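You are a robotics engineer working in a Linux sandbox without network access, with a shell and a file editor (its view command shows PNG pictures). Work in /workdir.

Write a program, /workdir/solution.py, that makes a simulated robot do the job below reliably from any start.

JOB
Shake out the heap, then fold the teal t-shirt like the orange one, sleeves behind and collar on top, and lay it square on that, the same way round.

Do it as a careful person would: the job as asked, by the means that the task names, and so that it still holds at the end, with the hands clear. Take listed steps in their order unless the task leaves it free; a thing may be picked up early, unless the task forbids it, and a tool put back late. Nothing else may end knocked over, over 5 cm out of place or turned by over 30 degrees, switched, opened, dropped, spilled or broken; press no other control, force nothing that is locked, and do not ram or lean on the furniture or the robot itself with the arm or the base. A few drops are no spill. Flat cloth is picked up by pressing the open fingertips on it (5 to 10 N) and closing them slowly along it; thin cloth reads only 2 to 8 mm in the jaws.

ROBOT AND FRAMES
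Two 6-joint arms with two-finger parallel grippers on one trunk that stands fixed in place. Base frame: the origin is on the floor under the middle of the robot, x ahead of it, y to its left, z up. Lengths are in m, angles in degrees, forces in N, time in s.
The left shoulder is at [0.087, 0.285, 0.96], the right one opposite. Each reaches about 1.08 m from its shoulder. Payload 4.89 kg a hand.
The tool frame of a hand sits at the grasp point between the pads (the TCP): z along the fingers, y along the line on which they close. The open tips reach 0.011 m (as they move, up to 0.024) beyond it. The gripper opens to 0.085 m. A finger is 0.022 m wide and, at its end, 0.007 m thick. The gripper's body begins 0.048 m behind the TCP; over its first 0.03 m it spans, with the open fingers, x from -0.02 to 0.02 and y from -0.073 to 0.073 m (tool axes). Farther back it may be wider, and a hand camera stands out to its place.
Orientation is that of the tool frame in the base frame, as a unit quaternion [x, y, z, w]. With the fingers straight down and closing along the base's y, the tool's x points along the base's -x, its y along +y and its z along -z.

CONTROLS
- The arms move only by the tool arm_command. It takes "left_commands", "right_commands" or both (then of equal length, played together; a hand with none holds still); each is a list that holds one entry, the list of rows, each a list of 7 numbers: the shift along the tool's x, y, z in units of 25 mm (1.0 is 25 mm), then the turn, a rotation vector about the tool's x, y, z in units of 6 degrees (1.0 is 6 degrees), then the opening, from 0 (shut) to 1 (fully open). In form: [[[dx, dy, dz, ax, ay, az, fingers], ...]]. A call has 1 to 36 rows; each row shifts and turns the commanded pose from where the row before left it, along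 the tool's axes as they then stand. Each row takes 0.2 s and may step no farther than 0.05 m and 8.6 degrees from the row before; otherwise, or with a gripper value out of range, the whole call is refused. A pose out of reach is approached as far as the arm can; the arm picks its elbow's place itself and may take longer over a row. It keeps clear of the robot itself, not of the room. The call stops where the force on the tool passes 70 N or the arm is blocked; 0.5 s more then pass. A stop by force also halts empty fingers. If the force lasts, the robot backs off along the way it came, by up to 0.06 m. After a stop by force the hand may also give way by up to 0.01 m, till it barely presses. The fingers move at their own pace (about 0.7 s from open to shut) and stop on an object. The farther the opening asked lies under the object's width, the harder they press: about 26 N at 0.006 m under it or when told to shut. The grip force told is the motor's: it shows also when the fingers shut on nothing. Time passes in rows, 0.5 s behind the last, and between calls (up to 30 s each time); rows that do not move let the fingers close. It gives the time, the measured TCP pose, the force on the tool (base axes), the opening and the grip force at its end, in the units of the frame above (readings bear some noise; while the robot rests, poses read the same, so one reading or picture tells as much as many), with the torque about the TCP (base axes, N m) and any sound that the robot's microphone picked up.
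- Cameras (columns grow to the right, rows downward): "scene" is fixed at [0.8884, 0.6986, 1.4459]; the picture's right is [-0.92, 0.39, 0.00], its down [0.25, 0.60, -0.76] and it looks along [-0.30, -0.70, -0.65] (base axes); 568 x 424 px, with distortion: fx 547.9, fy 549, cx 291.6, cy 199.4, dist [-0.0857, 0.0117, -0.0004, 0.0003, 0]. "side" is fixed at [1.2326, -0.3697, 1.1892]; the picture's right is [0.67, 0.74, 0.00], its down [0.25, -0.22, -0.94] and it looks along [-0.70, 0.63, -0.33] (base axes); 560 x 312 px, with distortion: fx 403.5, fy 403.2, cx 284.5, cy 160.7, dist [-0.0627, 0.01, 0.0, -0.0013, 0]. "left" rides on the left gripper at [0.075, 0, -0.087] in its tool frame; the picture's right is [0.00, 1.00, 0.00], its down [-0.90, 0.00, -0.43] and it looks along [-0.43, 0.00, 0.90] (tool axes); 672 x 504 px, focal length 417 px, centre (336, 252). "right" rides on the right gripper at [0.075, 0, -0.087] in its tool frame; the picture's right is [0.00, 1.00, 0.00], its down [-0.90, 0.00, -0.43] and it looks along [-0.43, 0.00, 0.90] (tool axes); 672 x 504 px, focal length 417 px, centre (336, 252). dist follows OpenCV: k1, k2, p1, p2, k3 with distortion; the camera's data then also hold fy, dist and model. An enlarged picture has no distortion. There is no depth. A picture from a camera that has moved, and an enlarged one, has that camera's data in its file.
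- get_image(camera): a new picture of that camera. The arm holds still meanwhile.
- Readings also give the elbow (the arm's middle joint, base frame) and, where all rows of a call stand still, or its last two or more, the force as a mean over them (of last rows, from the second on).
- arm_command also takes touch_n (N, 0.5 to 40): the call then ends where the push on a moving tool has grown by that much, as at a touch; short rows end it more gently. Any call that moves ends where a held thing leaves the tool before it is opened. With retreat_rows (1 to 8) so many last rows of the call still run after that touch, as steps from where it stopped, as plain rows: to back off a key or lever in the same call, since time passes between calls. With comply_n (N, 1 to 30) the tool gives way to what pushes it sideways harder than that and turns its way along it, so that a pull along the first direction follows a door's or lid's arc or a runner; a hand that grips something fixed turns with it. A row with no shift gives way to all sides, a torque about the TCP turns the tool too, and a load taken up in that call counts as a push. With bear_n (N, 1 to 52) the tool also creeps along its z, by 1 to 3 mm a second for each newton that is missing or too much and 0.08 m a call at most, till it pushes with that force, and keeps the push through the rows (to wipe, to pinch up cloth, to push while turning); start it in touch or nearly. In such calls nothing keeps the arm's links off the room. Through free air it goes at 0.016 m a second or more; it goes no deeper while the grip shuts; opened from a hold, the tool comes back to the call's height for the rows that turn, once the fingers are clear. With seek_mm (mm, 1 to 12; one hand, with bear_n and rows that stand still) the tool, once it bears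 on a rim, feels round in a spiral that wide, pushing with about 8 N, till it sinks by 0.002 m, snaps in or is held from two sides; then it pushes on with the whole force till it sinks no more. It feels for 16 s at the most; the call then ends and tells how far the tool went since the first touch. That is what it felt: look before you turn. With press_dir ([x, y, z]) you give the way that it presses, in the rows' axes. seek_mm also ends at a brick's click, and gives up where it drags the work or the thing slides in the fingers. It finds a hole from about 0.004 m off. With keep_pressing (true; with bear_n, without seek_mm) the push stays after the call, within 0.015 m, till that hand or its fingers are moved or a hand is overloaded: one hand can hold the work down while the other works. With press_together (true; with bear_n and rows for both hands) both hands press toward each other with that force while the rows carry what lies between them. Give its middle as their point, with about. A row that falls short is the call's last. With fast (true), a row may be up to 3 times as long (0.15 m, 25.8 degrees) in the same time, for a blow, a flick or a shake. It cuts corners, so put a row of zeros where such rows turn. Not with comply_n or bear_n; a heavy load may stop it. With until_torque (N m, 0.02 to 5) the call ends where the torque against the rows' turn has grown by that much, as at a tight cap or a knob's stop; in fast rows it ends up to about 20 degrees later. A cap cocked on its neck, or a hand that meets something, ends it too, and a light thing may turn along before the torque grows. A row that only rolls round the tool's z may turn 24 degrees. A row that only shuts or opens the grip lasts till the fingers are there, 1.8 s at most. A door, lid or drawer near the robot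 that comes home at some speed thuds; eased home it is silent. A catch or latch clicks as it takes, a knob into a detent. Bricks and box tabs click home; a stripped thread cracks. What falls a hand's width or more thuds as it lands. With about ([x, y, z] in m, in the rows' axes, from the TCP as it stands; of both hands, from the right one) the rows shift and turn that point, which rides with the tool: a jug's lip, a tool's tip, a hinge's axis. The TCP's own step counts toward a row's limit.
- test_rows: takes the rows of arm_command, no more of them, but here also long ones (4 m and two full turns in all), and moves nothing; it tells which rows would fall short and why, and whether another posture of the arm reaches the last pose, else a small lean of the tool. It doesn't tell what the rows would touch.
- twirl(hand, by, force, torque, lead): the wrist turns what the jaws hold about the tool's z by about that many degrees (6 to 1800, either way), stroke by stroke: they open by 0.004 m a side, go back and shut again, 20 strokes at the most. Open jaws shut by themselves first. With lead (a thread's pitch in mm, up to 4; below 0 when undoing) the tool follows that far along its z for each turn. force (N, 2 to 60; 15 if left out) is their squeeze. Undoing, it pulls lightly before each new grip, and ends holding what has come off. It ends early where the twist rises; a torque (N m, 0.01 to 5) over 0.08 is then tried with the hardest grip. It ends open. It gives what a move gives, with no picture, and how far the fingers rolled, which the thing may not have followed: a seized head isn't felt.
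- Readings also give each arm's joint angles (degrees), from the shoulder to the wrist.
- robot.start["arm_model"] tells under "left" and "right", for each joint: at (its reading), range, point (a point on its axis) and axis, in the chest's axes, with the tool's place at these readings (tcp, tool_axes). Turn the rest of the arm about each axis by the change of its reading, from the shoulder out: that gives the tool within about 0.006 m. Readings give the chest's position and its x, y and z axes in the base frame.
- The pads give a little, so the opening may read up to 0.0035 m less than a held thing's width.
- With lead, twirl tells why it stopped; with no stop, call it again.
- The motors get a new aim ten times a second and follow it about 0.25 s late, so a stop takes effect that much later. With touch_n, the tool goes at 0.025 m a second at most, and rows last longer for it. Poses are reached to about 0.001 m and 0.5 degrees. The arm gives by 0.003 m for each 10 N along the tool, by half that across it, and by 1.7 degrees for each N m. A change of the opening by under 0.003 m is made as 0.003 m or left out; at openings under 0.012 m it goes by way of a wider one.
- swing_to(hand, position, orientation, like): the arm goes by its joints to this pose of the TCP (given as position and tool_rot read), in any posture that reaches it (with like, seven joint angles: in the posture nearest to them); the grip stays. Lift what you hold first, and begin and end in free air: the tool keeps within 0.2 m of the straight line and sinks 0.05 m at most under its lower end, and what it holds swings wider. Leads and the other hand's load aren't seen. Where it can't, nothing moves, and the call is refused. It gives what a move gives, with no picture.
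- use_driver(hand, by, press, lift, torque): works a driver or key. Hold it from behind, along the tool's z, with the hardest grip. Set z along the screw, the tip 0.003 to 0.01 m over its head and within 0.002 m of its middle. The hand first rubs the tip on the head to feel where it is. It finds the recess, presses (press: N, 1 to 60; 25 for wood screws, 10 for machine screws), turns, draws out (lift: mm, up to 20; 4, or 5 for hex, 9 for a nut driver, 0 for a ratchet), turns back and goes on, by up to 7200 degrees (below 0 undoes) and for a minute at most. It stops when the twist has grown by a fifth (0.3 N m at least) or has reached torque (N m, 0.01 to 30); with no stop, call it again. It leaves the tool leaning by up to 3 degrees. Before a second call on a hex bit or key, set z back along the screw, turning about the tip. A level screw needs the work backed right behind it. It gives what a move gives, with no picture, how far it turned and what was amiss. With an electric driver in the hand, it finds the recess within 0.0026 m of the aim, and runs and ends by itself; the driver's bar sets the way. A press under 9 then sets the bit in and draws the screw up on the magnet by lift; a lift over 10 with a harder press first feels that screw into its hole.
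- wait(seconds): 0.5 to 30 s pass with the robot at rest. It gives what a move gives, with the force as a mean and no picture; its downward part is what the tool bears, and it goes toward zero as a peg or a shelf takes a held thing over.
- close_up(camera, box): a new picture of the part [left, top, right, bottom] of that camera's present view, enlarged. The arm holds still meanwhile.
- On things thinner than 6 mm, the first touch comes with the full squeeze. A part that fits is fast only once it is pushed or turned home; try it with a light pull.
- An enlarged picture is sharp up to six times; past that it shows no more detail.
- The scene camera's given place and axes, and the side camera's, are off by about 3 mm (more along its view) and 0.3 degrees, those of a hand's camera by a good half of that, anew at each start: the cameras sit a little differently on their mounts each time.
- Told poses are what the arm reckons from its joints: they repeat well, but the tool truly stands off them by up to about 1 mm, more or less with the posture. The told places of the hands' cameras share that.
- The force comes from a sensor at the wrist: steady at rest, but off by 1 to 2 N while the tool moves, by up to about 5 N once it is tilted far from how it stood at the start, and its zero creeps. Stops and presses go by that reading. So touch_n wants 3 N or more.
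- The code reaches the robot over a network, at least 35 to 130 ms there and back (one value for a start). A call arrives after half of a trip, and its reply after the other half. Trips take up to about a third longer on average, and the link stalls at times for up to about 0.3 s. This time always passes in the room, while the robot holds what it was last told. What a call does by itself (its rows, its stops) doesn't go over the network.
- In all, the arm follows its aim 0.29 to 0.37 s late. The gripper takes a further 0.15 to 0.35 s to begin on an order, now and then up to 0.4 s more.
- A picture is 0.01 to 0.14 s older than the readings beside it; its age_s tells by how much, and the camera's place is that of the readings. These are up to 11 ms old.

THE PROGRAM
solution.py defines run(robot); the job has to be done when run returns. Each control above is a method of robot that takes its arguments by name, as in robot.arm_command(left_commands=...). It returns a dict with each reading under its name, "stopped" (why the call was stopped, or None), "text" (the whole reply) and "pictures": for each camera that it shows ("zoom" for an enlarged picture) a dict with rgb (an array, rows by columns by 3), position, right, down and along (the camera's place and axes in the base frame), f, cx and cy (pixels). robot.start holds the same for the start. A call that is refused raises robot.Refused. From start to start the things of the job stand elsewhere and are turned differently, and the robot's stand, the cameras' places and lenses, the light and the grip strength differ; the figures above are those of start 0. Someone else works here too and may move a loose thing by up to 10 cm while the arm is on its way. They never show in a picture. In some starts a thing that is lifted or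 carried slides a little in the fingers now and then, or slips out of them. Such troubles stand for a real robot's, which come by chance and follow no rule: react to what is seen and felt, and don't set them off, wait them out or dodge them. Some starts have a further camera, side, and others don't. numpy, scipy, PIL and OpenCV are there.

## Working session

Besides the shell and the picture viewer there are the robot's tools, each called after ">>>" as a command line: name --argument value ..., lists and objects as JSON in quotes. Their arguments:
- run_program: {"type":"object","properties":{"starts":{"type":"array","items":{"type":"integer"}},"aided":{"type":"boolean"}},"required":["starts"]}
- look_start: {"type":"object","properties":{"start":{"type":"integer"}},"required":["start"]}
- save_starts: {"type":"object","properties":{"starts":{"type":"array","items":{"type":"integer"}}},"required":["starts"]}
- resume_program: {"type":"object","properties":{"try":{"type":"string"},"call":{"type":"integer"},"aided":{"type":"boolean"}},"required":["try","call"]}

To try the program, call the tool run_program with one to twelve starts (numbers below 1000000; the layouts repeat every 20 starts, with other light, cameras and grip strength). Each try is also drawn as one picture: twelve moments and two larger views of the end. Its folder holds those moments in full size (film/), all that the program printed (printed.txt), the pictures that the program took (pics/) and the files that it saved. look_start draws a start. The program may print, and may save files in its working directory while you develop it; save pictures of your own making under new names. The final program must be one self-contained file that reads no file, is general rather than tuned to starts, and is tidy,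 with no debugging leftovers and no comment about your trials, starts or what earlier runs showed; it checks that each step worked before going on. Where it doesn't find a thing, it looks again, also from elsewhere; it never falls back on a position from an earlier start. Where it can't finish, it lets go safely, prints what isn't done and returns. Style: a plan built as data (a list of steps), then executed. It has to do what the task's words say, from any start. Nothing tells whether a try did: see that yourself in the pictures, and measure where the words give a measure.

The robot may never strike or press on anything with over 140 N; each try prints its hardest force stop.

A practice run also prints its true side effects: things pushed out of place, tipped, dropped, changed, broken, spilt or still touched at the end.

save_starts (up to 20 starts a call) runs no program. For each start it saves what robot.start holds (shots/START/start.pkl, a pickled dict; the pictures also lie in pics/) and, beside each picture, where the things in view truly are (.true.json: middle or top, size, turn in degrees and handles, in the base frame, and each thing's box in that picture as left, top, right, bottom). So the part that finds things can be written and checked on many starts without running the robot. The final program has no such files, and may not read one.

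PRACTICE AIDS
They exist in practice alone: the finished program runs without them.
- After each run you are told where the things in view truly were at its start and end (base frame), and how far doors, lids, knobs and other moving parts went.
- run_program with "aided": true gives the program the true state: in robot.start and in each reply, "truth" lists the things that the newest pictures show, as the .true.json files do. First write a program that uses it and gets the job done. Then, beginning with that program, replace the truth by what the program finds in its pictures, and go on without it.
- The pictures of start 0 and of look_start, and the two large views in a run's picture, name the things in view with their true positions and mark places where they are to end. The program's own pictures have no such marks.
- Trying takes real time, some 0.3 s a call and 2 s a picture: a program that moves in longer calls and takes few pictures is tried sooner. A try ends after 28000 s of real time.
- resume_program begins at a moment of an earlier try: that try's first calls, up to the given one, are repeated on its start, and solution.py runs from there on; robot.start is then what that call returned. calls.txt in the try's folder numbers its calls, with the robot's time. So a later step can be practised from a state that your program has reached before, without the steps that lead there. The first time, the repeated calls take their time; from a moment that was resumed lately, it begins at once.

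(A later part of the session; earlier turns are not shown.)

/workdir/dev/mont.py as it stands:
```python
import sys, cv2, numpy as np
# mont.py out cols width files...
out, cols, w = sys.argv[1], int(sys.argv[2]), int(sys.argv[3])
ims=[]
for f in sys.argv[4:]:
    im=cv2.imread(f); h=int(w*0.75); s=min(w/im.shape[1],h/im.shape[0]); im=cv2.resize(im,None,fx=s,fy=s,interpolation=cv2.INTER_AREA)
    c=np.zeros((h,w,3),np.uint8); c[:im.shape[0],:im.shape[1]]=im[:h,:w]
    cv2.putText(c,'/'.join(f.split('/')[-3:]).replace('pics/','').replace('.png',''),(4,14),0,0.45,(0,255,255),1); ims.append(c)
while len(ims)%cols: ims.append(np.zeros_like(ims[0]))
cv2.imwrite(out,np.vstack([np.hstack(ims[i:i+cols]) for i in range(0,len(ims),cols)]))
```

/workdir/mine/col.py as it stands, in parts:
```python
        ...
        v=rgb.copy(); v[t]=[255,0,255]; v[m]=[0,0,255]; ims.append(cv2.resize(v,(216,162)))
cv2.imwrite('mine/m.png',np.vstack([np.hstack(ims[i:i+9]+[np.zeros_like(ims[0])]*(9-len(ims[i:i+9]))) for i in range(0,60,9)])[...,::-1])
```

>>> run_program --starts '[2,5,7,9,11,13,14,15,19,0,4,6]' --aided true

```text
start 2: the program ran to its end; ended at 61 s after 27 calls; force stops 0; side effects: te tee is still touched; picture: runs/007_start2/film.png
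truly, at the start (base frame, m): teal t-shirt middle [0.799, 0.24, 0.775], its own corners (two of the hem, then the upper outer ends) [[0.718, 0.245, 0.742], [0.794, 0.263, 0.741], [0.816, 0.142, 0.741], [0.738, 0.313, 0.744]], the middle of its top edge [0.89, 0.187, 0.741], 17% lying open; green lead plug middle [0.633, -0.169, 0.746], turned -1.0 degrees; white lead plug middle [0.669, -0.219, 0.746], turned -1.0 degrees; red lead plug middle [0.705, -0.239, 0.746], turned -1.0 degrees; blue lead plug middle [0.777, -0.269, 0.746], turned -1.0 degrees; folded orange t-shirt middle [0.767, 0.633, 0.775], turned -78.0 degrees; black lead plug middle [0.741, -0.329, 0.746], turned -1.0 degrees; folded grey t-shirt middle [0.77, 0.637, 0.754], turned -80.0 degrees; laundry tray middle [0.771, 0.634, 0.746], turned -79.0 degrees
truly, at the end (base frame, m): teal t-shirt middle [0.835, -0.055, 0.975], its own corners (two of the hem, then the upper outer ends) [[0.78, -0.008, 0.896], [0.774, -0.051, 1.125], [0.806, -0.087, 0.947], [0.862, -0.118, 0.741]], the middle of its top edge [0.801, 0.002, 0.85], 10% lying open

start 5: the program ran to its end; ended at 173 s after 77 calls; force stops 0; side effects: none; picture: runs/007_start5/film.png
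truly, at the start (base frame, m): teal t-shirt middle [0.799, 0.24, 0.775], its own corners (two of the hem, then the upper outer ends) [[0.718, 0.245, 0.742], [0.794, 0.263, 0.741], [0.816, 0.142, 0.741], [0.738, 0.313, 0.744]], the middle of its top edge [0.89, 0.187, 0.741], 17% lying open; green lead plug middle [0.633, -0.169, 0.746], turned -1.0 degrees; white lead plug middle [0.669, -0.219, 0.746], turned -1.0 degrees; red lead plug middle [0.705, -0.239, 0.746], turned -1.0 degrees; blue lead plug middle [0.777, -0.269, 0.746], turned -1.0 degrees; black lead plug middle [0.741, -0.329, 0.746], turned -1.0 degrees; folded orange t-shirt middle [0.766, 0.626, 0.775], turned -81.0 degrees; folded grey t-shirt middle [0.769, 0.63, 0.754], turned -83.0 degrees; laundry tray middle [0.77, 0.627, 0.746], turned -82.0 degrees
truly, at the end (base frame, m): teal t-shirt middle [0.751, 0.631, 0.804], its own corners (two of the hem, then the upper outer ends) [[0.848, 0.741, 0.783], [0.876, 0.623, 0.81], [0.757, 0.679, 0.811], [0.764, 0.672, 0.798]], the middle of its top edge [0.855, 0.642, 0.816], 24% lying open; green lead plug middle [0.633, -0.169, 0.746], turned -1.0 degrees; white lead plug middle [0.669, -0.219, 0.746], turned -1.0 degrees; red lead plug middle [0.705, -0.239, 0.746], turned -1.0 degrees; blue lead plug middle [0.777, -0.269, 0.746], turned -1.0 degrees; black lead plug middle [0.741, -0.329, 0.746], turned -1.0 degrees

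start 7: the program ran to its end; ended at 77 s after 35 calls; force stops 0; side effects: te tee is still touched; picture: runs/007_start7/film.png
truly, at the start (base frame, m): teal t-shirt middle [0.799, 0.24, 0.775], its own corners (two of the hem, then the upper outer ends) [[0.718, 0.245, 0.742], [0.794, 0.263, 0.741], [0.816, 0.142, 0.741], [0.738, 0.313, 0.744]], the middle of its top edge [0.89, 0.188, 0.741], 17% lying open; green lead plug middle [0.633, -0.169, 0.746], turned -1.0 degrees; white lead plug middle [0.669, -0.219, 0.746], turned -1.0 degrees; red lead plug middle [0.705, -0.239, 0.746], turned -1.0 degrees; blue lead plug middle [0.777, -0.269, 0.746], turned -1.0 degrees; black lead plug middle [0.741, -0.329, 0.746], turned -1.0 degrees; folded orange t-shirt middle [0.788, 0.628, 0.775], turned -116.0 degrees; folded grey t-shirt middle [0.792, 0.63, 0.754], turned -118.0 degrees; laundry tray middle [0.792, 0.627, 0.746], turned -117.0 degrees
truly, at the end (base frame, m): teal t-shirt middle [0.834, 0.262, 0.989], its own corners (two of the hem, then the upper outer ends) [[0.758, 0.175, 0.879], [0.901, 0.343, 0.742], [0.769, 0.227, 0.805], [0.882, 0.259, 1.201]], the middle of its top edge [0.778, 0.315, 1.058], 14% lying open

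start 9: the program ran to its end; ended at 51 s after 25 calls; force stops 0; side effects: te tee is still touched; picture: runs/007_start9/film.png
truly, at the start (base frame, m): teal t-shirt middle [0.799, 0.24, 0.775], its own corners (two of the hem, then the upper outer ends) [[0.718, 0.245, 0.742], [0.794, 0.263, 0.741], [0.816, 0.142, 0.741], [0.738, 0.313, 0.744]], the middle of its top edge [0.89, 0.187, 0.741], 17% lying open; green lead plug middle [0.633, -0.169, 0.746], turned -1.0 degrees; white lead plug middle [0.669, -0.219, 0.746], turned -1.0 degrees; folded orange t-shirt middle [0.79, 0.661, 0.775], turned -99.0 degrees; red lead plug middle [0.705, -0.239, 0.746], turned -1.0 degrees; folded grey t-shirt middle [0.794, 0.664, 0.754], turned -101.0 degrees; laundry tray middle [0.795, 0.661, 0.746], turned -100.0 degrees; blue lead plug middle [0.777, -0.269, 0.746], turned -1.0 degrees; black lead plug middle [0.741, -0.329, 0.746], turned -1.0 degrees
truly, at the end (base frame, m): teal t-shirt middle [0.814, 0.153, 0.75], its own corners (two of the hem, then the upper outer ends) [[0.715, 0.072, 0.758], [0.936, -0.069, 0.759], [0.603, 0.086, 0.746], [0.892, 0.356, 0.785]], the middle of its top edge [0.726, 0.305, 0.742], 56% lying open; blue lead plug middle [0.777, -0.269, 0.746], turned -1.0 degrees; green lead plug middle [0.633, -0.169, 0.746], turned -1.0 degrees; red lead plug middle [0.705, -0.239, 0.746], turned -1.0 degrees; white lead plug middle [0.669, -0.219, 0.746], turned -1.0 degrees; black lead plug middle [0.741, -0.329, 0.746], turned -1.0 degrees; wiring chart middle [1.016, -0.5, 0.873], turned -90.0 degrees

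start 11: the program ran to its end; ended at 94 s after 42 calls; force stops 0; side effects: none; picture: runs/007_start11/film.png
truly, at the start (base frame, m): teal t-shirt middle [0.799, 0.24, 0.775], its own corners (two of the hem, then the upper outer ends) [[0.718, 0.245, 0.742], [0.794, 0.263, 0.741], [0.816, 0.142, 0.741], [0.738, 0.313, 0.744]], the middle of its top edge [0.89, 0.187, 0.741], 17% lying open; green lead plug middle [0.633, -0.169, 0.746], turned -1.0 degrees; white lead plug middle [0.669, -0.219, 0.746], turned -1.0 degrees; red lead plug middle [0.705, -0.239, 0.746], turned -1.0 degrees; folded orange t-shirt middle [0.786, 0.628, 0.775], turned -103.0 degrees; folded grey t-shirt middle [0.79, 0.631, 0.754], turned -105.0 degrees; laundry tray middle [0.79, 0.628, 0.746], turned -104.0 degrees; blue lead plug middle [0.777, -0.269, 0.746], turned -1.0 degrees; black lead plug middle [0.741, -0.329, 0.746], turned -1.0 degrees
truly, at the end (base frame, m): teal t-shirt middle [0.798, -0.047, 0.758], its own corners (two of the hem, then the upper outer ends) [[0.574, -0.102, 0.756], [0.768, -0.066, 0.741], [0.956, -0.106, 0.741], [0.851, 0.011, 0.763]], the middle of its top edge [0.956, 0.028, 0.747], 33% lying open; green lead plug middle [0.633, -0.169, 0.746], turned -1.0 degrees; white lead plug middle [0.669, -0.219, 0.746], turned -1.0 degrees; red lead plug middle [0.705, -0.239, 0.746], turned -1.0 degrees; black lead plug middle [0.741, -0.329, 0.746], turned -1.0 degrees; blue lead plug middle [0.777, -0.269, 0.746], turned -1.0 degrees

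start 13: the program ran to its end; ended at 163 s after 74 calls; force stops 0; side effects: none; picture: runs/007_start13/film.png
truly, at the start (base frame, m): teal t-shirt middle [0.799, 0.24, 0.775], its own corners (two of the hem, then the upper outer ends) [[0.718, 0.245, 0.742], [0.794, 0.263, 0.741], [0.816, 0.142, 0.741], [0.738, 0.313, 0.744]], the middle of its top edge [0.89, 0.187, 0.741], 17% lying open; green lead plug middle [0.633, -0.169, 0.746], turned -1.0 degrees; white lead plug middle [0.669, -0.219, 0.746], turned -1.0 degrees; red lead plug middle [0.705, -0.239, 0.746], turned -1.0 degrees; blue lead plug middle [0.777, -0.269, 0.746], turned -1.0 degrees; black lead plug middle [0.741, -0.329, 0.746], turned -1.0 degrees; folded orange t-shirt middle [0.758, 0.591, 0.775], turned -83.0 degrees; folded grey t-shirt middle [0.761, 0.595, 0.754], turned -85.0 degrees; laundry tray middle [0.762, 0.593, 0.746], turned -84.0 degrees
truly, at the end (base frame, m): teal t-shirt middle [0.743, 0.597, 0.809], its own corners (two of the hem, then the upper outer ends) [[0.845, 0.612, 0.787], [0.812, 0.567, 0.787], [0.792, 0.625, 0.833], [0.785, 0.638, 0.824]], the middle of its top edge [0.82, 0.61, 0.787], 21% lying open; green lead plug middle [0.633, -0.169, 0.746], turned -1.0 degrees; white lead plug middle [0.669, -0.219, 0.746], turned -1.0 degrees; red lead plug middle [0.705, -0.239, 0.746], turned -1.0 degrees; blue lead plug middle [0.777, -0.269, 0.746], turned -1.0 degrees; black lead plug middle [0.741, -0.329, 0.746], turned -1.0 degrees

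start 14: the program ran to its end; ended at 119 s after 51 calls; force stops 0; side effects: none; picture: runs/007_start14/film.png
truly, at the start (base frame, m): teal t-shirt middle [0.799, 0.24, 0.775], its own corners (two of the hem, then the upper outer ends) [[0.718, 0.245, 0.742], [0.794, 0.263, 0.741], [0.816, 0.142, 0.741], [0.738, 0.313, 0.744]], the middle of its top edge [0.89, 0.187, 0.741], 17% lying open; green lead plug middle [0.633, -0.169, 0.746], turned -1.0 degrees; white lead plug middle [0.669, -0.219, 0.746], turned -1.0 degrees; red lead plug middle [0.705, -0.239, 0.746], turned -1.0 degrees; folded orange t-shirt middle [0.786, 0.61, 0.775], turned -78.0 degrees; folded grey t-shirt middle [0.788, 0.614, 0.754], turned -79.0 degrees; laundry tray middle [0.789, 0.612, 0.746], turned -79.0 degrees; blue lead plug middle [0.777, -0.269, 0.746], turned -1.0 degrees; black lead plug middle [0.741, -0.329, 0.746], turned -1.0 degrees
truly, at the end (base frame, m): teal t-shirt middle [0.729, 0.134, 0.745], its own corners (two of the hem, then the upper outer ends) [[0.873, -0.115, 0.742], [0.685, -0.116, 0.753], [0.751, 0.265, 0.753], [0.948, 0.254, 0.742]], the middle of its top edge [0.691, 0.352, 0.742], 75% lying open; green lead plug middle [0.633, -0.169, 0.746], turned -1.0 degrees; white lead plug middle [0.669, -0.219, 0.746], turned -1.0 degrees; red lead plug middle [0.705, -0.239, 0.746], turned -1.0 degrees; black lead plug middle [0.741, -0.329, 0.746], turned -1.0 degrees; blue lead plug middle [0.777, -0.269, 0.746], turned -1.0 degrees

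start 15: the program ran to its end; ended at 112 s after 54 calls; force stops 0; side effects: none; picture: runs/007_start15/film.png
truly, at the start (base frame, m): teal t-shirt middle [0.799, 0.24, 0.775], its own corners (two of the hem, then the upper outer ends) [[0.718, 0.245, 0.742], [0.794, 0.263, 0.741], [0.816, 0.142, 0.741], [0.738, 0.313, 0.744]], the middle of its top edge [0.89, 0.187, 0.741], 17% lying open; green lead plug middle [0.633, -0.169, 0.746], turned -1.0 degrees; white lead plug middle [0.669, -0.219, 0.746], turned -1.0 degrees; red lead plug middle [0.705, -0.239, 0.746], turned -1.0 degrees; folded orange t-shirt middle [0.787, 0.584, 0.775], turned -100.0 degrees; blue lead plug middle [0.777, -0.269, 0.746], turned -1.0 degrees; black lead plug middle [0.741, -0.329, 0.746], turned -1.0 degrees; folded grey t-shirt middle [0.791, 0.587, 0.754], turned -102.0 degrees
truly, at the end (base frame, m): teal t-shirt middle [0.727, 0.104, 0.739], its own corners (two of the hem, then the upper outer ends) [[0.646, -0.109, 0.742], [0.846, -0.09, 0.742], [0.982, 0.222, 0.753], [0.571, 0.195, 0.624]], the middle of its top edge [0.718, 0.314, 0.742], 77% lying open; green lead plug middle [0.633, -0.169, 0.746], turned -1.0 degrees; white lead plug middle [0.669, -0.219, 0.746], turned -1.0 degrees; red lead plug middle [0.705, -0.239, 0.746], turned -1.0 degrees; black lead plug middle [0.741, -0.329, 0.746], turned -1.0 degrees; blue lead plug middle [0.777, -0.269, 0.746], turned -1.0 degrees

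start 19: the program ran to its end; ended at 158 s after 74 calls; force stops 0; side effects: none; picture: runs/007_start19/film.png
truly, at the start (base frame, m): teal t-shirt middle [0.799, 0.24, 0.775], its own corners (two of the hem, then the upper outer ends) [[0.718, 0.245, 0.742], [0.794, 0.263, 0.741], [0.816, 0.142, 0.741], [0.738, 0.313, 0.744]], the middle of its top edge [0.89, 0.187, 0.741], 17% lying open; green lead plug middle [0.633, -0.169, 0.746], turned -1.0 degrees; folded orange t-shirt middle [0.803, 0.536, 0.775], turned -62.0 degrees; white lead plug middle [0.669, -0.219, 0.746], turned -1.0 degrees; folded grey t-shirt middle [0.804, 0.541, 0.754], turned -63.0 degrees; laundry tray middle [0.806, 0.538, 0.746], turned -63.0 degrees; red lead plug middle [0.705, -0.239, 0.746], turned -1.0 degrees; blue lead plug middle [0.777, -0.269, 0.746], turned -1.0 degrees; black lead plug middle [0.741, -0.329, 0.746], turned -1.0 degrees
truly, at the end (base frame, m): teal t-shirt middle [0.812, 0.538, 0.807], its own corners (two of the hem, then the upper outer ends) [[0.86, 0.578, 0.795], [0.919, 0.58, 0.813], [0.824, 0.603, 0.817], [0.82, 0.578, 0.803]], the middle of its top edge [0.884, 0.564, 0.799], 21% lying open; green lead plug middle [0.633, -0.169, 0.746], turned -1.0 degrees; white lead plug middle [0.669, -0.219, 0.746], turned -1.0 degrees; red lead plug middle [0.705, -0.239, 0.746], turned -1.0 degrees; blue lead plug middle [0.777, -0.269, 0.746], turned -1.0 degrees; black lead plug middle [0.741, -0.329, 0.746], turned -1.0 degrees

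start 0: the program ran to its end; ended at 62 s after 28 calls; force stops 0; side effects: te tee is still touched; picture: runs/007_start0/film.png
truly, at the start (base frame, m): teal t-shirt middle [0.781, 0.22, 0.775], its own corners (two of the hem, then the upper outer ends) [[0.862, 0.215, 0.742], [0.786, 0.197, 0.741], [0.764, 0.318, 0.741], [0.842, 0.147, 0.744]], the middle of its top edge [0.69, 0.273, 0.741], 17% lying open; green lead plug middle [0.633, -0.169, 0.746], turned -1.0 degrees; white lead plug middle [0.669, -0.219, 0.746], turned -1.0 degrees; red lead plug middle [0.705, -0.239, 0.746], turned -1.0 degrees; folded orange t-shirt middle [0.784, 0.542, 0.775], turned -102.0 degrees; blue lead plug middle [0.777, -0.269, 0.746], turned -1.0 degrees; black lead plug middle [0.741, -0.329, 0.746], turned -1.0 degrees; folded grey t-shirt middle [0.788, 0.545, 0.754], turned -103.0 degrees; laundry tray middle [0.788, 0.542, 0.746], turned -102.0 degrees
truly, at the end (base frame, m): teal t-shirt middle [0.859, 0.24, 0.979], its own corners (two of the hem, then the upper outer ends) [[0.793, 0.305, 0.742], [0.806, 0.151, 0.879], [0.83, 0.287, 1.201], [0.896, 0.201, 0.792]], the middle of its top edge [0.888, 0.321, 1.045], 11% lying open

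start 4: the program ran to its end; ended at 51 s after 29 calls; force stops 0; side effects: none; picture: runs/007_start4/film.png
truly, at the start (base frame, m): teal t-shirt middle [0.781, 0.22, 0.775], its own corners (two of the hem, then the upper outer ends) [[0.862, 0.215, 0.742], [0.786, 0.197, 0.741], [0.764, 0.318, 0.741], [0.842, 0.147, 0.744]], the middle of its top edge [0.69, 0.273, 0.741], 17% lying open; green lead plug middle [0.633, -0.169, 0.746], turned -1.0 degrees; white lead plug middle [0.669, -0.219, 0.746], turned -1.0 degrees; red lead plug middle [0.705, -0.239, 0.746], turned -1.0 degrees; folded orange t-shirt middle [0.794, 0.573, 0.775], turned -110.0 degrees; folded grey t-shirt middle [0.798, 0.576, 0.754], turned -111.0 degrees; laundry tray middle [0.798, 0.573, 0.746], turned -110.0 degrees; blue lead plug middle [0.777, -0.269, 0.746], turned -1.0 degrees
truly, at the end (base frame, m): teal t-shirt middle [0.875, 0.175, 0.754], its own corners (two of the hem, then the upper outer ends) [[0.901, -0.115, 0.742], [0.728, 0.052, 0.75], [0.869, 0.378, 0.741], [0.761, 0.198, 0.749]], the middle of its top edge [0.904, 0.342, 0.752], 38% lying open; green lead plug middle [0.633, -0.169, 0.746], turned -1.0 degrees; white lead plug middle [0.669, -0.219, 0.746], turned -1.0 degrees; red lead plug middle [0.705, -0.239, 0.746], turned -1.0 degrees; blue lead plug middle [0.777, -0.269, 0.746], turned -1.0 degrees

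start 6: the program ran to its end; ended at 75 s after 38 calls; force stops 0; side effects: none; picture: runs/007_start6/film.png
truly, at the start (base frame, m): teal t-shirt middle [0.781, 0.22, 0.775], its own corners (two of the hem, then the upper outer ends) [[0.862, 0.215, 0.742], [0.786, 0.197, 0.741], [0.764, 0.318, 0.741], [0.842, 0.147, 0.744]], the middle of its top edge [0.69, 0.273, 0.741], 17% lying open; green lead plug middle [0.633, -0.169, 0.746], turned -1.0 degrees; white lead plug middle [0.669, -0.219, 0.746], turned -1.0 degrees; red lead plug middle [0.705, -0.239, 0.746], turned -1.0 degrees; blue lead plug middle [0.777, -0.269, 0.746], turned -1.0 degrees; black lead plug middle [0.741, -0.329, 0.746], turned -1.0 degrees; folded orange t-shirt middle [0.79, 0.581, 0.775], turned -73.0 degrees; folded grey t-shirt middle [0.792, 0.586, 0.754], turned -75.0 degrees
truly, at the end (base frame, m): teal t-shirt middle [0.82, 0.164, 0.75], its own corners (two of the hem, then the upper outer ends) [[0.706, 0.075, 0.747], [0.911, -0.104, 0.756], [0.641, 0.084, 0.741], [0.883, 0.339, 0.753]], the middle of its top edge [0.736, 0.312, 0.742], 53% lying open; green lead plug middle [0.633, -0.169, 0.746], turned -1.0 degrees; white lead plug middle [0.669, -0.219, 0.746], turned -1.0 degrees; red lead plug middle [0.705, -0.239, 0.746], turned -1.0 degrees; black lead plug middle [0.741, -0.329, 0.746], turned -1.0 degrees; blue lead plug middle [0.777, -0.269, 0.746], turned -1.0 degrees
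```

```bash
cd /workdir; grep -v PIC runs/007_start5/log.txt | tail -n +14 | cut -c1-170; for s in 2 7 9 11 14 15 0 4 6; do echo "== $s"; grep -v PIC runs/007_start$s/log.txt | tail -n 6 | cut -c1-200; done
```

```text
15 25.8/406 open_heap.hand_over | L 740,200,1480 o3.7 F0,1,1 | R 660,-103,1042 o85.1 F4,2,0 
    tip [0.699 0.224 1.022]
17 27.6/431 open_heap.take_lowest | L 740,201,1479 o3.7 F-1,0,0 | R 573,105,1062 o85.1 F4,1,2 
    tip [0.696 0.18  1.028]
19 32.3/489 open_heap.take_lowest | L 740,200,1480 o3.7 F-1,1,0 | R 701,180,1027 o2.2 F4,1,3 
20 36.9/568 open_heap.lay_stretched | L 886,360,791 o3.7 F0,0,1 | R 886,-80,791 o2.2 F0,0,2 
21 38.8/611 lay_stretched.let_go | L 873,361,862 o44.8 F1,-1,0 | R 872,-86,862 o45.1 F1,0,1 
22 40.5/620 open_heap.look | L 653,159,1315 o85.1 F0,-1,1 | R 550,-199,1000 o85.1 F0,1,0 
    fit [0.718 0.271] 321 -1 2.5 area 0.099 print 0
    fit [0.718 0.271] 321 -1 2.5 area 0.099 print 0
24 43.5/635 lift_and_lay.pinch | L 666,58,766 o42.5 F0,-1,1 | R 922,-82,769 o42.2 F0,1,6 
25 52.5/837 lift_and_lay.pinch | L 668,58,766 o3.3 F1,-1,6 | R 922,-82,770 o4.1 F-1,0,7 
26 55.3/910 spread.lift_and_lay | L 842,271,1262 o3.3 F1,-3,0 | R 841,-56,1204 o4.1 F0,2,2 
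27 56.8/935 spread.lift_and_lay | L 842,268,1261 o3.3 F1,-5,-1 | R 842,-67,1203 o4.1 F0,4,2 stopped in row 5 (right hand): the force on the tool changed by as much as was
    slack -0.004
28 59.1/984 spread.lift_and_lay | L 839,272,1266 o3.3 F0,-3,0 | R 838,-60,1206 o4.1 F0,3,2 
30 64.3/1089 spread.lift_and_lay | L 527,271,787 o3.3 F2,-4,0 | R 587,-62,774 o4.1 F0,4,4 
31 66.2/1122 lift_and_lay.let_go | L 505,272,852 o30.0 F1,0,0 | R 567,-62,840 o30.0 F1,0,2 
32 69.3/1138 lift_and_lay.look | L 656,160,1315 o85.1 F0,0,1 | R 549,-200,1000 o85.1 F0,0,1 
    fit [0.72  0.305] 270 1 3.9 area 0.106 print 0
34 72.9/1158 lift_and_lay.pinch | L 910,206,766 o42.5 F1,-1,2 | R 794,-17,766 o42.5 F-1,0,1 
35 81.5/1303 lift_and_lay.pinch | L 910,206,766 o3.7 F-1,0,8 | R 795,-18,766 o4.1 F0,1,7 
36 84.0/1336 spread.lift_and_lay | L 842,273,1262 o3.7 F0,-1,-1 | R 840,-56,1201 o4.1 F-1,0,1 
37 86.9/1365 spread.lift_and_lay | L 842,273,1261 o3.7 F0,-2,0 | R 840,-106,1201 o4.1 F0,1,1 
    slack 0.0349
39 91.8/1424 spread.lift_and_lay | L 525,275,788 o3.7 F0,-1,1 | R 584,-100,775 o4.1 F1,1,3 
40 93.7/1442 lift_and_lay.let_go | L 503,275,854 o30.3 F0,-1,1 | R 562,-99,842 o30.0 F1,0,2 
41 96.1/1451 lift_and_lay.look | L 653,161,1317 o85.1 F0,-1,1 | R 549,-200,1001 o85.1 F0,0,1 
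    fit [0.703 0.358] 273 1 4.4 area 0.154 print 887
    flat [0.111, 0.495, 95.426, -87.54, 0.703, 0.356, 0.154]
    fit [0.703 0.358] 273 1 4.4 area 0.154 print 887
    flat [0.111, 0.495, 95.426, -87.54, 0.703, 0.356, 0.154]
43 98.9/1459 lift_and_lay.pinch | L 810,314,766 o42.5 F1,-1,0 | R 824,-94,767 o42.5 F-1,0,2 
44 107.4/1583 lift_and_lay.pinch | L 810,314,766 o4.1 F-1,0,7 | R 824,-94,767 o4.1 F-1,0,7 
45 110.3/1623 fold_first_side.lift_and_lay | L 838,321,1173 o4.1 F1,-1,0 | R 840,-74,1165 o3.7 F0,0,1 
46 113.3/1657 fold_first_side.lift_and_lay | L 838,320,1173 o4.1 F1,-3,1 | R 840,-119,1166 o3.7 F0,2,1 stopped in row 11 (right hand): the force on the tool changed by as
    slack 0.0303
48 118.0/1711 fold_first_side.lift_and_lay | L 608,321,778 o4.1 F1,-2,1 | R 616,-114,776 o3.7 F2,2,3 
49 119.9/1723 lift_and_lay.let_go | L 586,322,844 o30.0 F1,-1,1 | R 593,-114,842 o29.6 F0,0,3 
50 122.2/1727 lift_and_lay.look | L 655,159,1316 o85.1 F1,-1,0 | R 550,-200,1001 o85.1 F-1,1,0 
    fit [0.697 0.364] 273 1 4.0 area 0.134 print 0
    flat [0.102, 0.501, 92.541, -88.373, 0.705, 0.361, 0.134]
    near edge [np.float64(-0.101), np.float64(-0.101), np.float64(-0.105), np.float64(-0.108), np.float64(-0.108), np.float64(-0.109)]
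52 124.9/1734 fold_second_side.pinch | L 917,210,765 o42.5 F1,1,1 | R 859,-97,767 o34.4 F0,0,1 
53 127.8/1761 fold_second_side.pinch | L 897,210,766 o4.1 F3,0,8 | R 844,-97,767 o4.1 F1,0,7 
54 130.7/1798 fold_second_side.fold_over | L 727,216,780 o4.1 F0,-1,1 | R 756,-93,780 o3.7 F0,1,3 
56 132.8/1816 fold_over.let_go | L 709,216,850 o30.0 F0,0,0 | R 738,-93,850 o29.6 F0,0,3 
57 134.9/1819 fold_over.look | L 653,159,1315 o84.7 F0,-1,0 | R 550,-200,1000 o84.7 F0,0,1 
    strip [0.707, 0.12, 88.627, 0.474, 0.207]
59 137.6/1827 fold_in_half.pinch | L 775,-82,770 o42.5 F0,0,1 | R 631,-91,772 o42.9 F0,0,3 
60 140.4/1860 fold_in_half.pinch | L 776,-62,770 o4.4 F0,-2,6 | R 634,-70,769 o4.4 F1,-1,7 
61 144.5/1912 fold_in_half.fold_over | L 786,313,777 o4.4 F-2,-4,13 | R 639,328,779 o4.4 F1,0,4 
63 146.6/1940 fold_over.let_go | L 786,313,848 o30.3 F0,0,1 | R 619,324,847 o30.3 F0,0,3 
64 149.2/1950 fold_over.look | L 655,162,1314 o85.1 F1,-1,1 | R 552,-201,997 o85.1 F-1,0,1 
    bundle [0.71, 0.243, 88.127, 0.22, 0.209]
66 152.8/1955 run.lay_on_pile | L 708,120,780 o59.9 F2,1,-1 | R 552,-201,997 o85.1 F0,1,1 
67 155.9/1983 run.lay_on_pile | L 707,148,768 o5.2 F2,0,0 | R 552,-201,997 o85.1 F0,1,1 
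69 161.9/2058 run.lay_on_pile | L 711,304,1039 o4.8 F0,-1,0 | R 594,-80,980 o85.1 F3,2,0 
72 168.0/2156 run.lay_on_pile | L 652,605,814 o4.4 F1,0,1 | R 593,-79,980 o85.1 F4,2,0 
74 170.0/2176 lay_on_pile.let_go | L 626,601,876 o30.0 F1,0,1 | R 593,-79,980 o85.1 F4,2,0 
75 172.9/2181 run.lay_on_pile | L 655,560,1315 o85.1 F1,-1,1 | R 594,-79,981 o85.1 F4,2,0 
== 2
    fit [0.747 0.196] 312 -1 2.3 area 0.104 print 0
24 47.2/711 lift_and_lay.pinch | L 664,-6,767 o42.1 F0,0,0 | R 845,-148,766 o41.6 F0,0,2 
25 55.8/915 lift_and_lay.pinch | L 664,-7,766 o3.7 F1,0,7 | R 845,-148,768 o3.9 F1,0,7 
26 58.6/989 spread.lift_and_lay | L 843,270,1261 o1.2 F-1,0,0 | R 839,-69,1201 o3.7 F1,0,-2 stopped in row 10 (left hand): the held thing left the tool; the commanded pose is now the measured one
27 61.0/1042 spread.lift_and_lay | L 840,272,1266 o0.0 F-1,0,0 | R 840,-72,1206 o3.7 F2,-1,-2 
TROUBLE Trouble('the left hand holds no cloth')
== 7
31 65.8/1132 lift_and_lay.look | L 653,160,1316 o85.2 F0,0,0 | R 549,-200,1000 o84.8 F0,0,0 
    fit [0.749 0.326] 261 1 3.2 area 0.113 print 0
33 68.5/1142 lift_and_lay.pinch | L 922,196,765 o42.4 F0,0,4 | R 829,13,767 o42.4 F0,1,7 
34 73.7/1248 lift_and_lay.pinch | L 923,196,767 o3.2 F-1,0,7 | R 829,14,769 o6.8 F1,1,6 
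35 76.5/1303 spread.lift_and_lay | L 842,272,1261 o3.2 F0,0,-2 | R 842,-72,1201 o0.4 F0,-1,0 stopped in row 9 (right hand): the held thing left the tool; the commanded pose is now the measured one
TROUBLE Trouble('the right hand holds no cloth')
== 9
22 39.1/611 open_heap.look | L 654,159,1315 o85.3 F0,1,0 | R 550,-199,1000 o85.0 F0,0,0 
    fit [0.736 0.323] 303 -1 4.9 area 0.102 print 0
    fit [0.736 0.323] 303 -1 4.9 area 0.102 print 0
24 42.2/627 lift_and_lay.pinch | L 630,133,767 o42.5 F0,0,0 | R 960,-70,773 o42.1 F0,-1,1 
25 50.7/772 lift_and_lay.pinch | L 631,133,766 o4.0 F2,1,6 | R 963,-69,767 o0.0 F-1,0,7 
TROUBLE Trouble('the right hand holds no cloth')
== 11
40 91.8/1490 lift_and_lay.let_go | L 504,273,853 o30.0 F0,1,-1 | R 564,-61,840 o30.0 F0,0,2 
41 94.0/1498 lift_and_lay.look | L 655,161,1317 o85.3 F0,0,0 | R 550,-200,1001 o85.3 F-1,0,0 
    fit [ 0.689 -0.   ] 297 1 8.2 area 0.058 print 452
TROUBLE no sleeve lies free
    fit [ 0.689 -0.   ] 297 1 8.2 area 0.058 print 452
TROUBLE Trouble('no sleeve lies free')
== 14
    slack 0.0247
48 113.6/1671 fold_first_side.lift_and_lay | L 592,322,781 o3.7 F0,-1,0 | R 615,-114,775 o3.9 F0,2,0 
49 115.6/1691 lift_and_lay.let_go | L 570,323,847 o29.7 F-1,0,0 | R 593,-115,842 o29.9 F0,0,-1 
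50 118.7/1697 lift_and_lay.look | L 655,162,1314 o85.1 F0,0,0 | R 550,-200,1000 o85.1 F0,-1,0 
    fit [0.71  0.363] 270 1 8.1 area 0.136 print 0
TROUBLE Trouble('no sleeve lies free')
== 15
52 109.5/1681 lift_and_lay.let_go | L 505,272,852 o29.9 F-1,1,2 | R 564,-87,841 o29.7 F0,-1,0 
53 112.2/1692 lift_and_lay.look | L 656,160,1316 o84.9 F0,1,1 | R 550,-199,1000 o85.1 F0,0,0 
    fit [0.75  0.323] 270 1 8.1 area 0.141 print 865
TROUBLE no sleeve lies free
    fit [0.75  0.323] 270 1 8.1 area 0.141 print 865
TROUBLE Trouble('no sleeve lies free')
== 0
25 53.9/933 lift_and_lay.pinch | L 685,160,767 o3.6 F1,0,8 | R 955,-112,768 o2.0 F-2,0,8 
26 56.4/1006 spread.lift_and_lay | L 841,271,1261 o3.2 F0,0,-1 | R 840,-53,1201 o2.0 F-1,1,1 
27 60.2/1066 spread.lift_and_lay | L 841,271,1261 o3.2 F-1,0,0 | R 839,-106,1200 o2.0 F0,2,1 
    slack 0.0346
28 62.3/1106 spread.lift_and_lay | L 838,272,1266 o3.2 F0,0,0 | R 838,-100,1206 o0.4 F-1,1,1 stopped in row 5 (right hand): the held thing left the tool; the commanded pose is now the measured one
TROUBLE Trouble('the right hand holds no cloth')
== 4
27 46.1/634 open_heap.lift_heap | L 603,321,1191 o85.1 F-2,0,0 | R 823,126,952 o59.9 F-1,0,0 
28 48.4/636 open_heap.lift_heap | L 603,321,1190 o85.1 F-2,0,0 | R 845,143,839 o0.0 F0,0,0 
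TROUBLE the right hand holds no cloth
29 51.2/640 run.let_go | L 588,349,1242 o85.1 F-2,0,0 | R 839,138,912 o84.7 F0,0,0 
    fit [0.815 0.29 ] 324 -1 9.0 area 0.067 print 0
TROUBLE Trouble('no sleeve lies free')
== 6
36 72.8/980 open_heap.look | L 655,161,1315 o84.8 F0,0,0 | R 550,-199,1000 o85.2 F0,0,1 
    fit [0.755 0.333] 300 -1 7.6 area 0.098 print 0
TROUBLE no sleeve lies free
38 74.9/984 run.let_go | L 656,162,1390 o84.8 F0,0,-2 | R 550,-199,1075 o85.2 F0,0,0 
    fit [0.755 0.333] 300 -1 7.6 area 0.098 print 0
TROUBLE Trouble('no sleeve lies free')
```

```bash
cd /workdir; cat > dev/looks.py <<'E'
"""python3 dev/looks.py run starts... : one row per start of the overhead looks (skip first n with -n)"""
import sys,glob,cv2,numpy as np
a=sys.argv[1:]; skip=1; out='mine/m.png'; sc=0.7
while a[0].startswith('-'):
    if a[0]=='-n': skip=int(a[1])
    if a[0]=='-o': out=a[1]
    if a[0]=='-s': sc=float(a[1])
    a=a[2:]
rows=[]
for s in a[1:]:
    fs=[f for f in sorted(glob.glob(f'runs/{a[0]}_start{s}/c*look_left.png'))][skip:]
    ims=[]
    for f in fs:
        im=cv2.resize(cv2.imread(f)[20:350,150:520],None,fx=sc,fy=sc,interpolation=cv2.INTER_AREA)
        cv2.putText(im,s+' '+f.split('/')[-1][1:18],(2,11),0,0.4,(0,255,255),1); ims.append(im)
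    if ims: rows.append(np.hstack(ims))
W=max(r.shape[1] for r in rows); packed=[]
for r in rows:
    if packed and packed[-1].shape[1]+r.shape[1]<=W: packed[-1]=np.hstack([packed[-1],r])
    else: packed.append(r)
cv2.imwrite(out,np.vstack([np.pad(r,((0,0),(0,W-r.shape[1]),(0,0))) for r in packed]))
E
python3 dev/looks.py -s 0.8 007 5 13 19 14 15 11 6 7 2 0 9 4
```

```text
(no output)
```

View /workdir/mine/m.png

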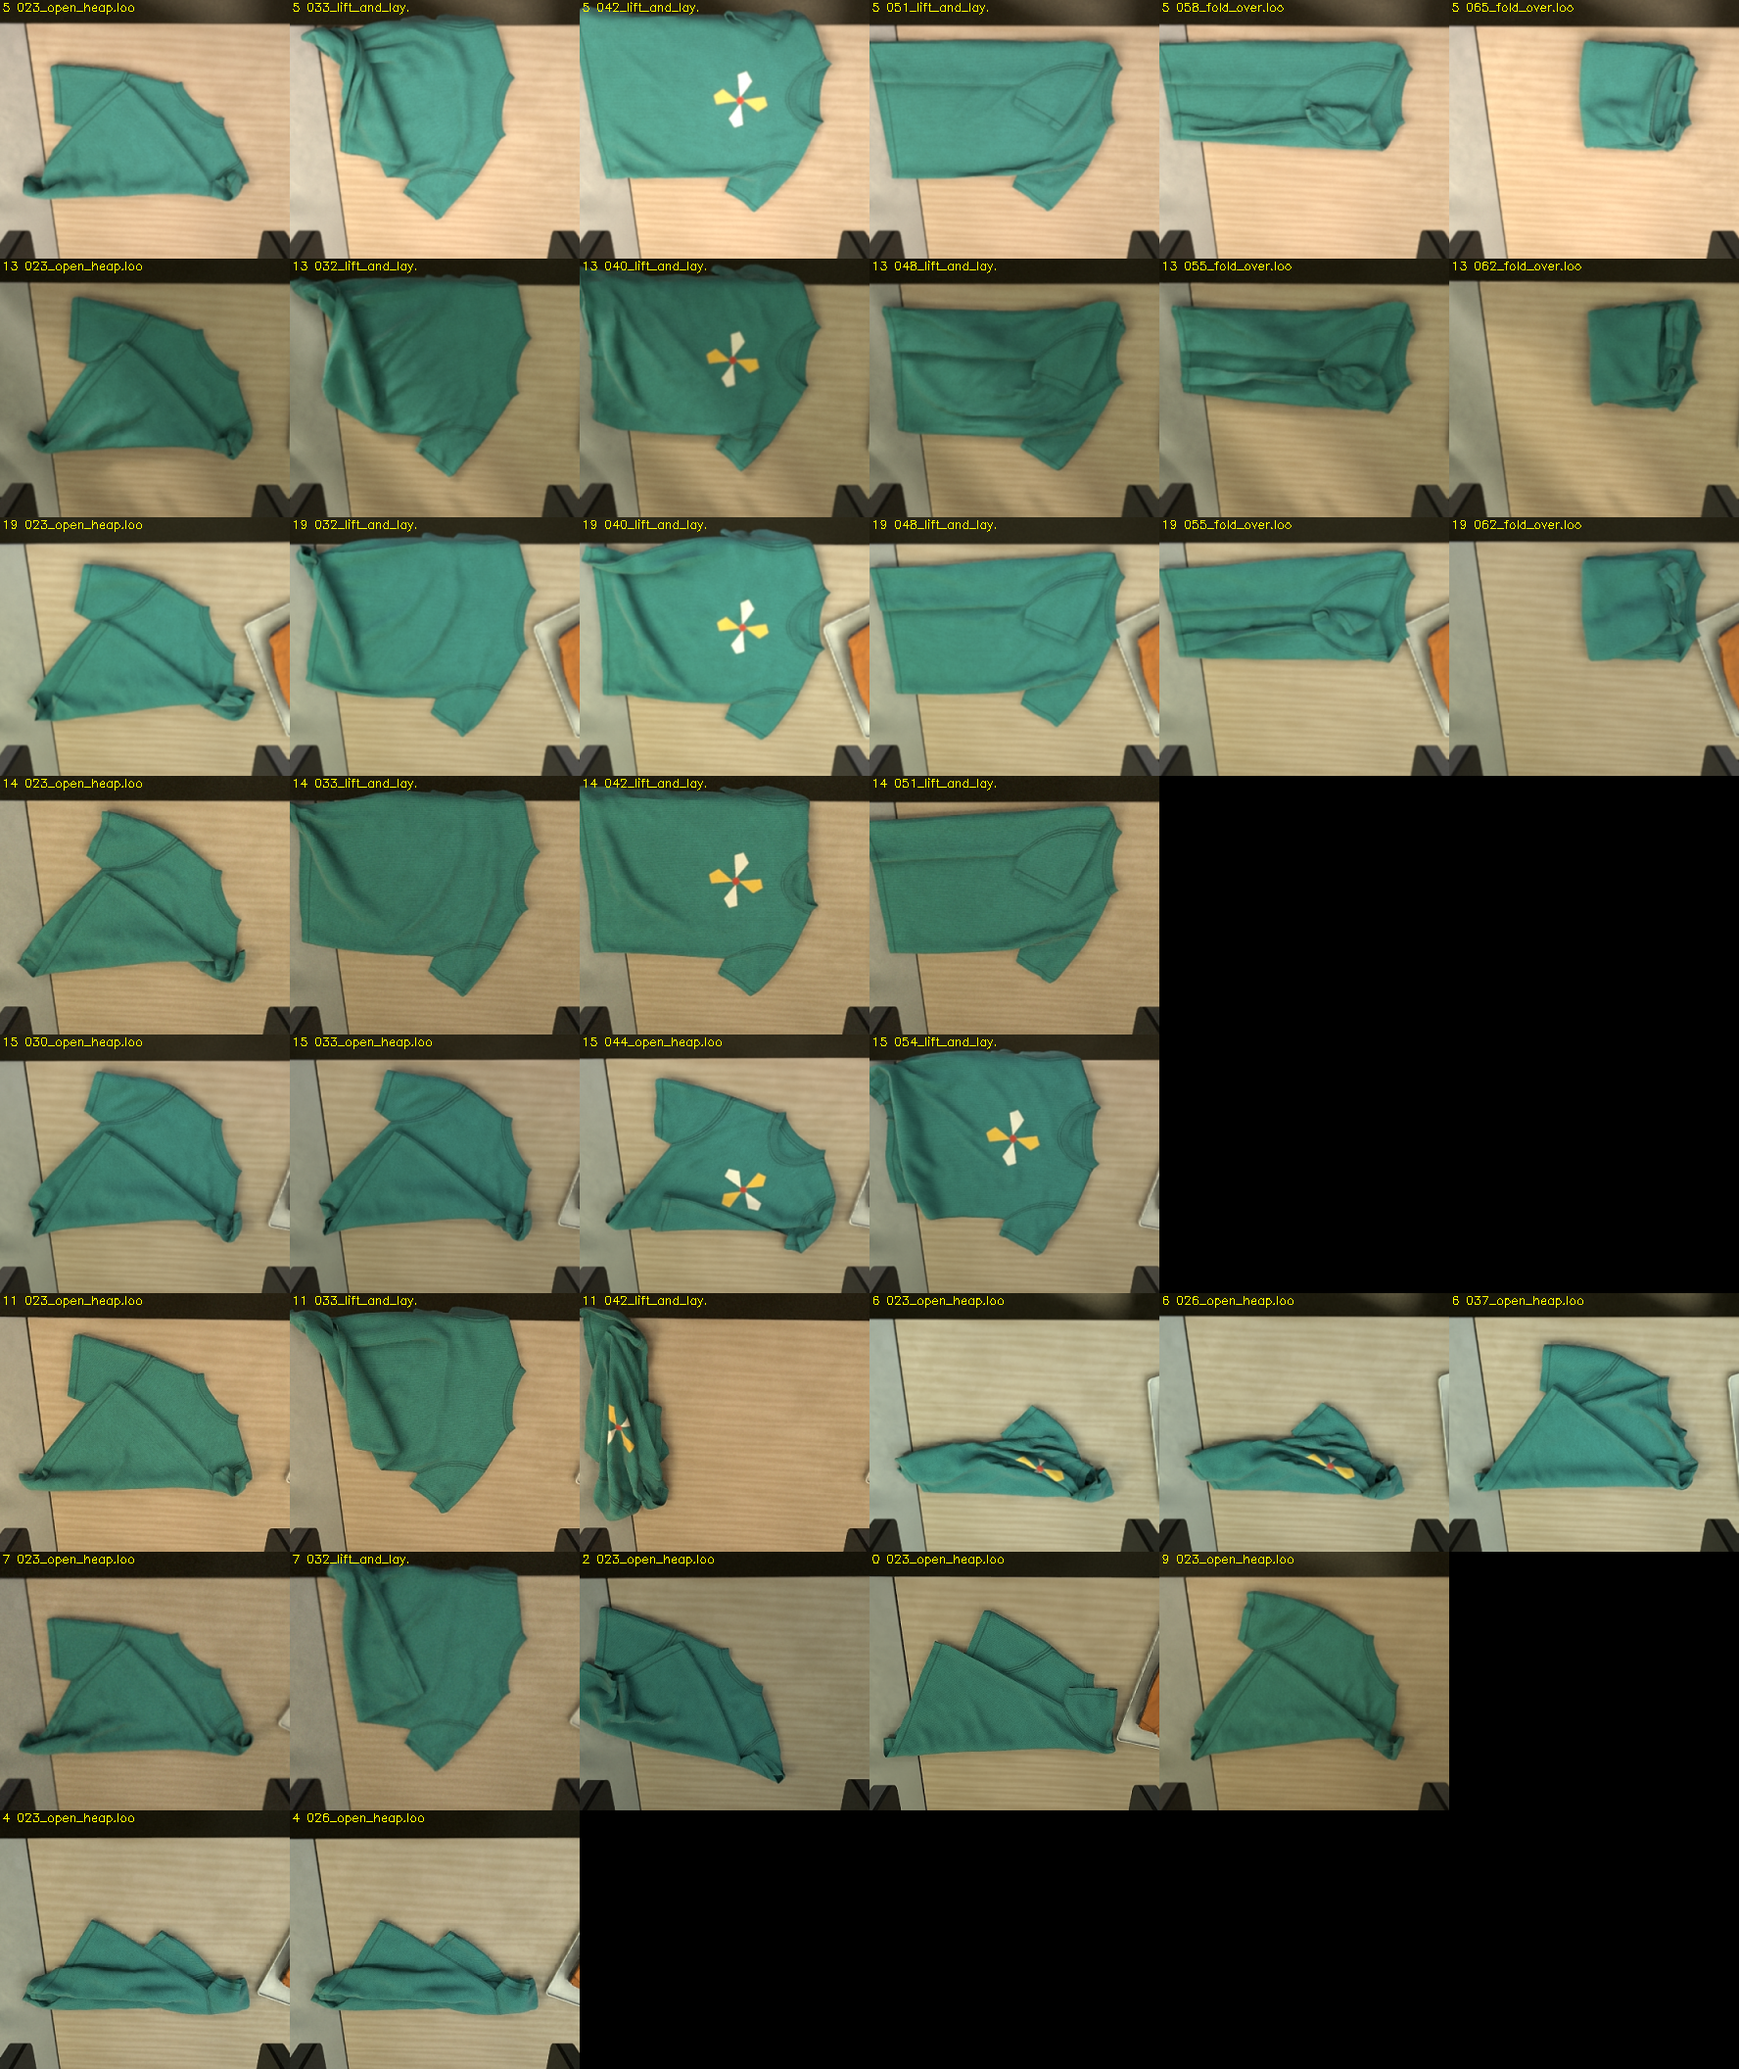

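```bash
cd /workdir; python3 dev/mont.py mine/m.png 6 330 $(for s in 5 13 19; do ls runs/007_start$s/c*lay_on_pile*.png; done); python3 - <<'E'
import cv2,glob,numpy as np
ims=[]
for s in (5,13,19):
    f=sorted(glob.glob(f'/workdir/runs/007_start{s}/c*lay_on_pile_left.png'))[-1]
    ims.append(cv2.resize(cv2.imread(f)[40:300,190:490],None,fx=2,fy=2,interpolation=cv2.INTER_CUBIC))
cv2.imwrite('/workdir/mine/m2.png',np.hstack(ims))
E
for s in 5 13 19; do grep -E "lay_on_pile|bundle" runs/007_start$s/log.txt | cut -c1-190; done
```

```text
    bundle [0.71, 0.243, 88.127, 0.22, 0.209]
66 152.8/1955 run.lay_on_pile | L 708,120,780 o59.9 F2,1,-1 | R 552,-201,997 o85.1 F0,1,1 
67 155.9/1983 run.lay_on_pile | L 707,148,768 o5.2 F2,0,0 | R 552,-201,997 o85.1 F0,1,1 
68 run.lay_on_pile PIC scene [[[0.772, 0.32, 0.788], [0.693, 0.311, 0.768], [0.771, 0.253, 0.745], [0.774, 0.249, 0.753]], [0.711, 0.349, 0.742], 0.8, 0.24]
69 161.9/2058 run.lay_on_pile | L 711,304,1039 o4.8 F0,-1,0 | R 594,-80,980 o85.1 F3,2,0 
70 run.lay_on_pile PIC right [[[0.791, 0.311, 0.792], [0.704, 0.294, 0.801], [0.749, 0.298, 0.913], [0.758, 0.313, 0.922]], [0.712, 0.307, 0.819], 1.041, 0.09]
71 run.lay_on_pile PIC scene [[[0.792, 0.311, 0.792], [0.703, 0.297, 0.801], [0.748, 0.299, 0.913], [0.758, 0.313, 0.922]], [0.71, 0.309, 0.819], 1.041, 0.09]
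72 168.0/2156 run.lay_on_pile | L 652,605,814 o4.4 F1,0,1 | R 593,-79,980 o85.1 F4,2,0 
73 run.lay_on_pile PIC scene [[[0.849, 0.741, 0.784], [0.877, 0.623, 0.811], [0.757, 0.678, 0.812], [0.765, 0.672, 0.799]], [0.854, 0.637, 0.817], 0.846, 0.24]
74 170.0/2176 lay_on_pile.let_go | L 626,601,876 o30.0 F1,0,1 | R 593,-79,980 o85.1 F4,2,0 
75 172.9/2181 run.lay_on_pile | L 655,560,1315 o85.1 F1,-1,1 | R 594,-79,981 o85.1 F4,2,0 
76 run.lay_on_pile PIC left [[[0.848, 0.741, 0.783], [0.876, 0.623, 0.81], [0.757, 0.679, 0.811], [0.764, 0.672, 0.798]], [0.855, 0.642, 0.816], 0.843, 0.24]
77 run.lay_on_pile PIC scene [[[0.848, 0.741, 0.783], [0.876, 0.623, 0.81], [0.757, 0.679, 0.811], [0.764, 0.672, 0.798]], [0.855, 0.642, 0.816], 0.843, 0.24]
    bundle [0.716, 0.254, 90.255, 0.214, 0.21]
63 144.3/1854 lay_on_pile.pinch | L 713,169,769 o55.6 F0,1,2 | R 552,-201,999 o84.8 F0,0,0 
64 147.2/1905 lay_on_pile.pinch | L 714,181,771 o8.8 F2,1,8 | R 552,-201,999 o84.8 F-1,0,0 
65 run.lay_on_pile PIC scene [[[0.748, 0.301, 0.778], [0.687, 0.284, 0.77], [0.782, 0.283, 0.746], [0.767, 0.269, 0.753]], [0.717, 0.351, 0.742], 0.788, 0.22]
66 152.4/1971 run.lay_on_pile | L 715,315,1031 o8.8 F0,1,0 | R 600,-68,981 o84.8 F-4,-2,-1 
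67 run.lay_on_pile PIC right [[[0.76, 0.337, 0.786], [0.676, 0.344, 0.823], [0.735, 0.293, 0.878], [0.742, 0.313, 0.898]], [0.704, 0.349, 0.819], 1.045, 0.1]
68 run.lay_on_pile PIC scene [[[0.76, 0.331, 0.784], [0.675, 0.335, 0.823], [0.734, 0.287, 0.878], [0.742, 0.309, 0.896]], [0.703, 0.342, 0.817], 1.045, 0.09]
69 158.3/2046 run.lay_on_pile | L 644,582,816 o8.0 F1,2,-1 | R 600,-68,981 o84.8 F-3,-3,0 
70 run.lay_on_pile PIC scene [[[0.846, 0.612, 0.787], [0.812, 0.567, 0.789], [0.789, 0.622, 0.835], [0.783, 0.637, 0.825]], [0.82, 0.61, 0.787], 0.85, 0.21]
71 160.4/2065 lay_on_pile.let_go | L 618,579,878 o30.0 F1,2,-1 | R 599,-68,981 o84.8 F-3,-2,-1 
72 162.6/2068 run.lay_on_pile | L 654,559,1317 o85.2 F0,0,0 | R 600,-68,981 o84.8 F-3,-2,-1 
73 run.lay_on_pile PIC left [[[0.845, 0.612, 0.787], [0.812, 0.567, 0.787], [0.792, 0.625, 0.833], [0.785, 0.638, 0.824]], [0.82, 0.61, 0.787], 0.854, 0.21]
74 run.lay_on_pile PIC scene [[[0.845, 0.612, 0.787], [0.812, 0.567, 0.787], [0.792, 0.625, 0.833], [0.785, 0.638, 0.824]], [0.82, 0.61, 0.787], 0.854, 0.21]
    bundle [0.701, 0.251, 91.196, 0.231, 0.211]
63 137.8/1802 lay_on_pile.pinch | L 696,339,769 o55.4 F0,-1,2 | R 550,-200,1000 o85.3 F-1,0,0 
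64 142.1/1855 lay_on_pile.pinch | L 696,326,771 o5.0 F0,-1,8 | R 550,-200,1000 o85.3 F0,0,-1 
65 run.lay_on_pile PIC scene [[[0.709, 0.299, 0.751], [0.681, 0.323, 0.763], [0.76, 0.293, 0.747], [0.727, 0.277, 0.755]], [0.687, 0.332, 0.741], 0.799, 0.24]
66 147.3/1922 run.lay_on_pile | L 703,191,1047 o4.7 F0,0,-1 | R 585,-70,981 o85.3 F-2,2,0 
67 run.lay_on_pile PIC right [[[0.717, 0.183, 0.99], [0.688, 0.188, 1.039], [0.755, 0.219, 0.972], [0.732, 0.19, 0.962]], [0.693, 0.195, 1.014], 1.049, 0.11]
68 run.lay_on_pile PIC scene [[[0.717, 0.185, 0.989], [0.688, 0.188, 1.039], [0.755, 0.222, 0.974], [0.732, 0.194, 0.962]], [0.693, 0.195, 1.014], 1.049, 0.11]
69 153.8/1995 run.lay_on_pile | L 896,584,817 o4.7 F-3,-1,5 | R 585,-71,982 o85.3 F-2,2,0 
70 run.lay_on_pile PIC scene [[[0.862, 0.58, 0.793], [0.906, 0.571, 0.81], [0.827, 0.604, 0.815], [0.822, 0.579, 0.801]], [0.895, 0.568, 0.791], 0.854, 0.2]
71 155.8/2017 lay_on_pile.let_go | L 896,583,890 o29.9 F0,-1,-1 | R 585,-70,981 o85.3 F-2,2,0 
72 158.0/2025 run.lay_on_pile | L 653,560,1315 o85.3 F0,0,0 | R 585,-70,982 o85.3 F-2,2,0 
73 run.lay_on_pile PIC left [[[0.86, 0.578, 0.795], [0.919, 0.58, 0.813], [0.824, 0.603, 0.817], [0.82, 0.578, 0.803]], [0.884, 0.564, 0.799], 0.857, 0.21]
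74 run.lay_on_pile PIC scene [[[0.86, 0.578, 0.795], [0.919, 0.58, 0.813], [0.824, 0.603, 0.817], [0.82, 0.578, 0.803]], [0.884, 0.564, 0.799], 0.857, 0.21]
```

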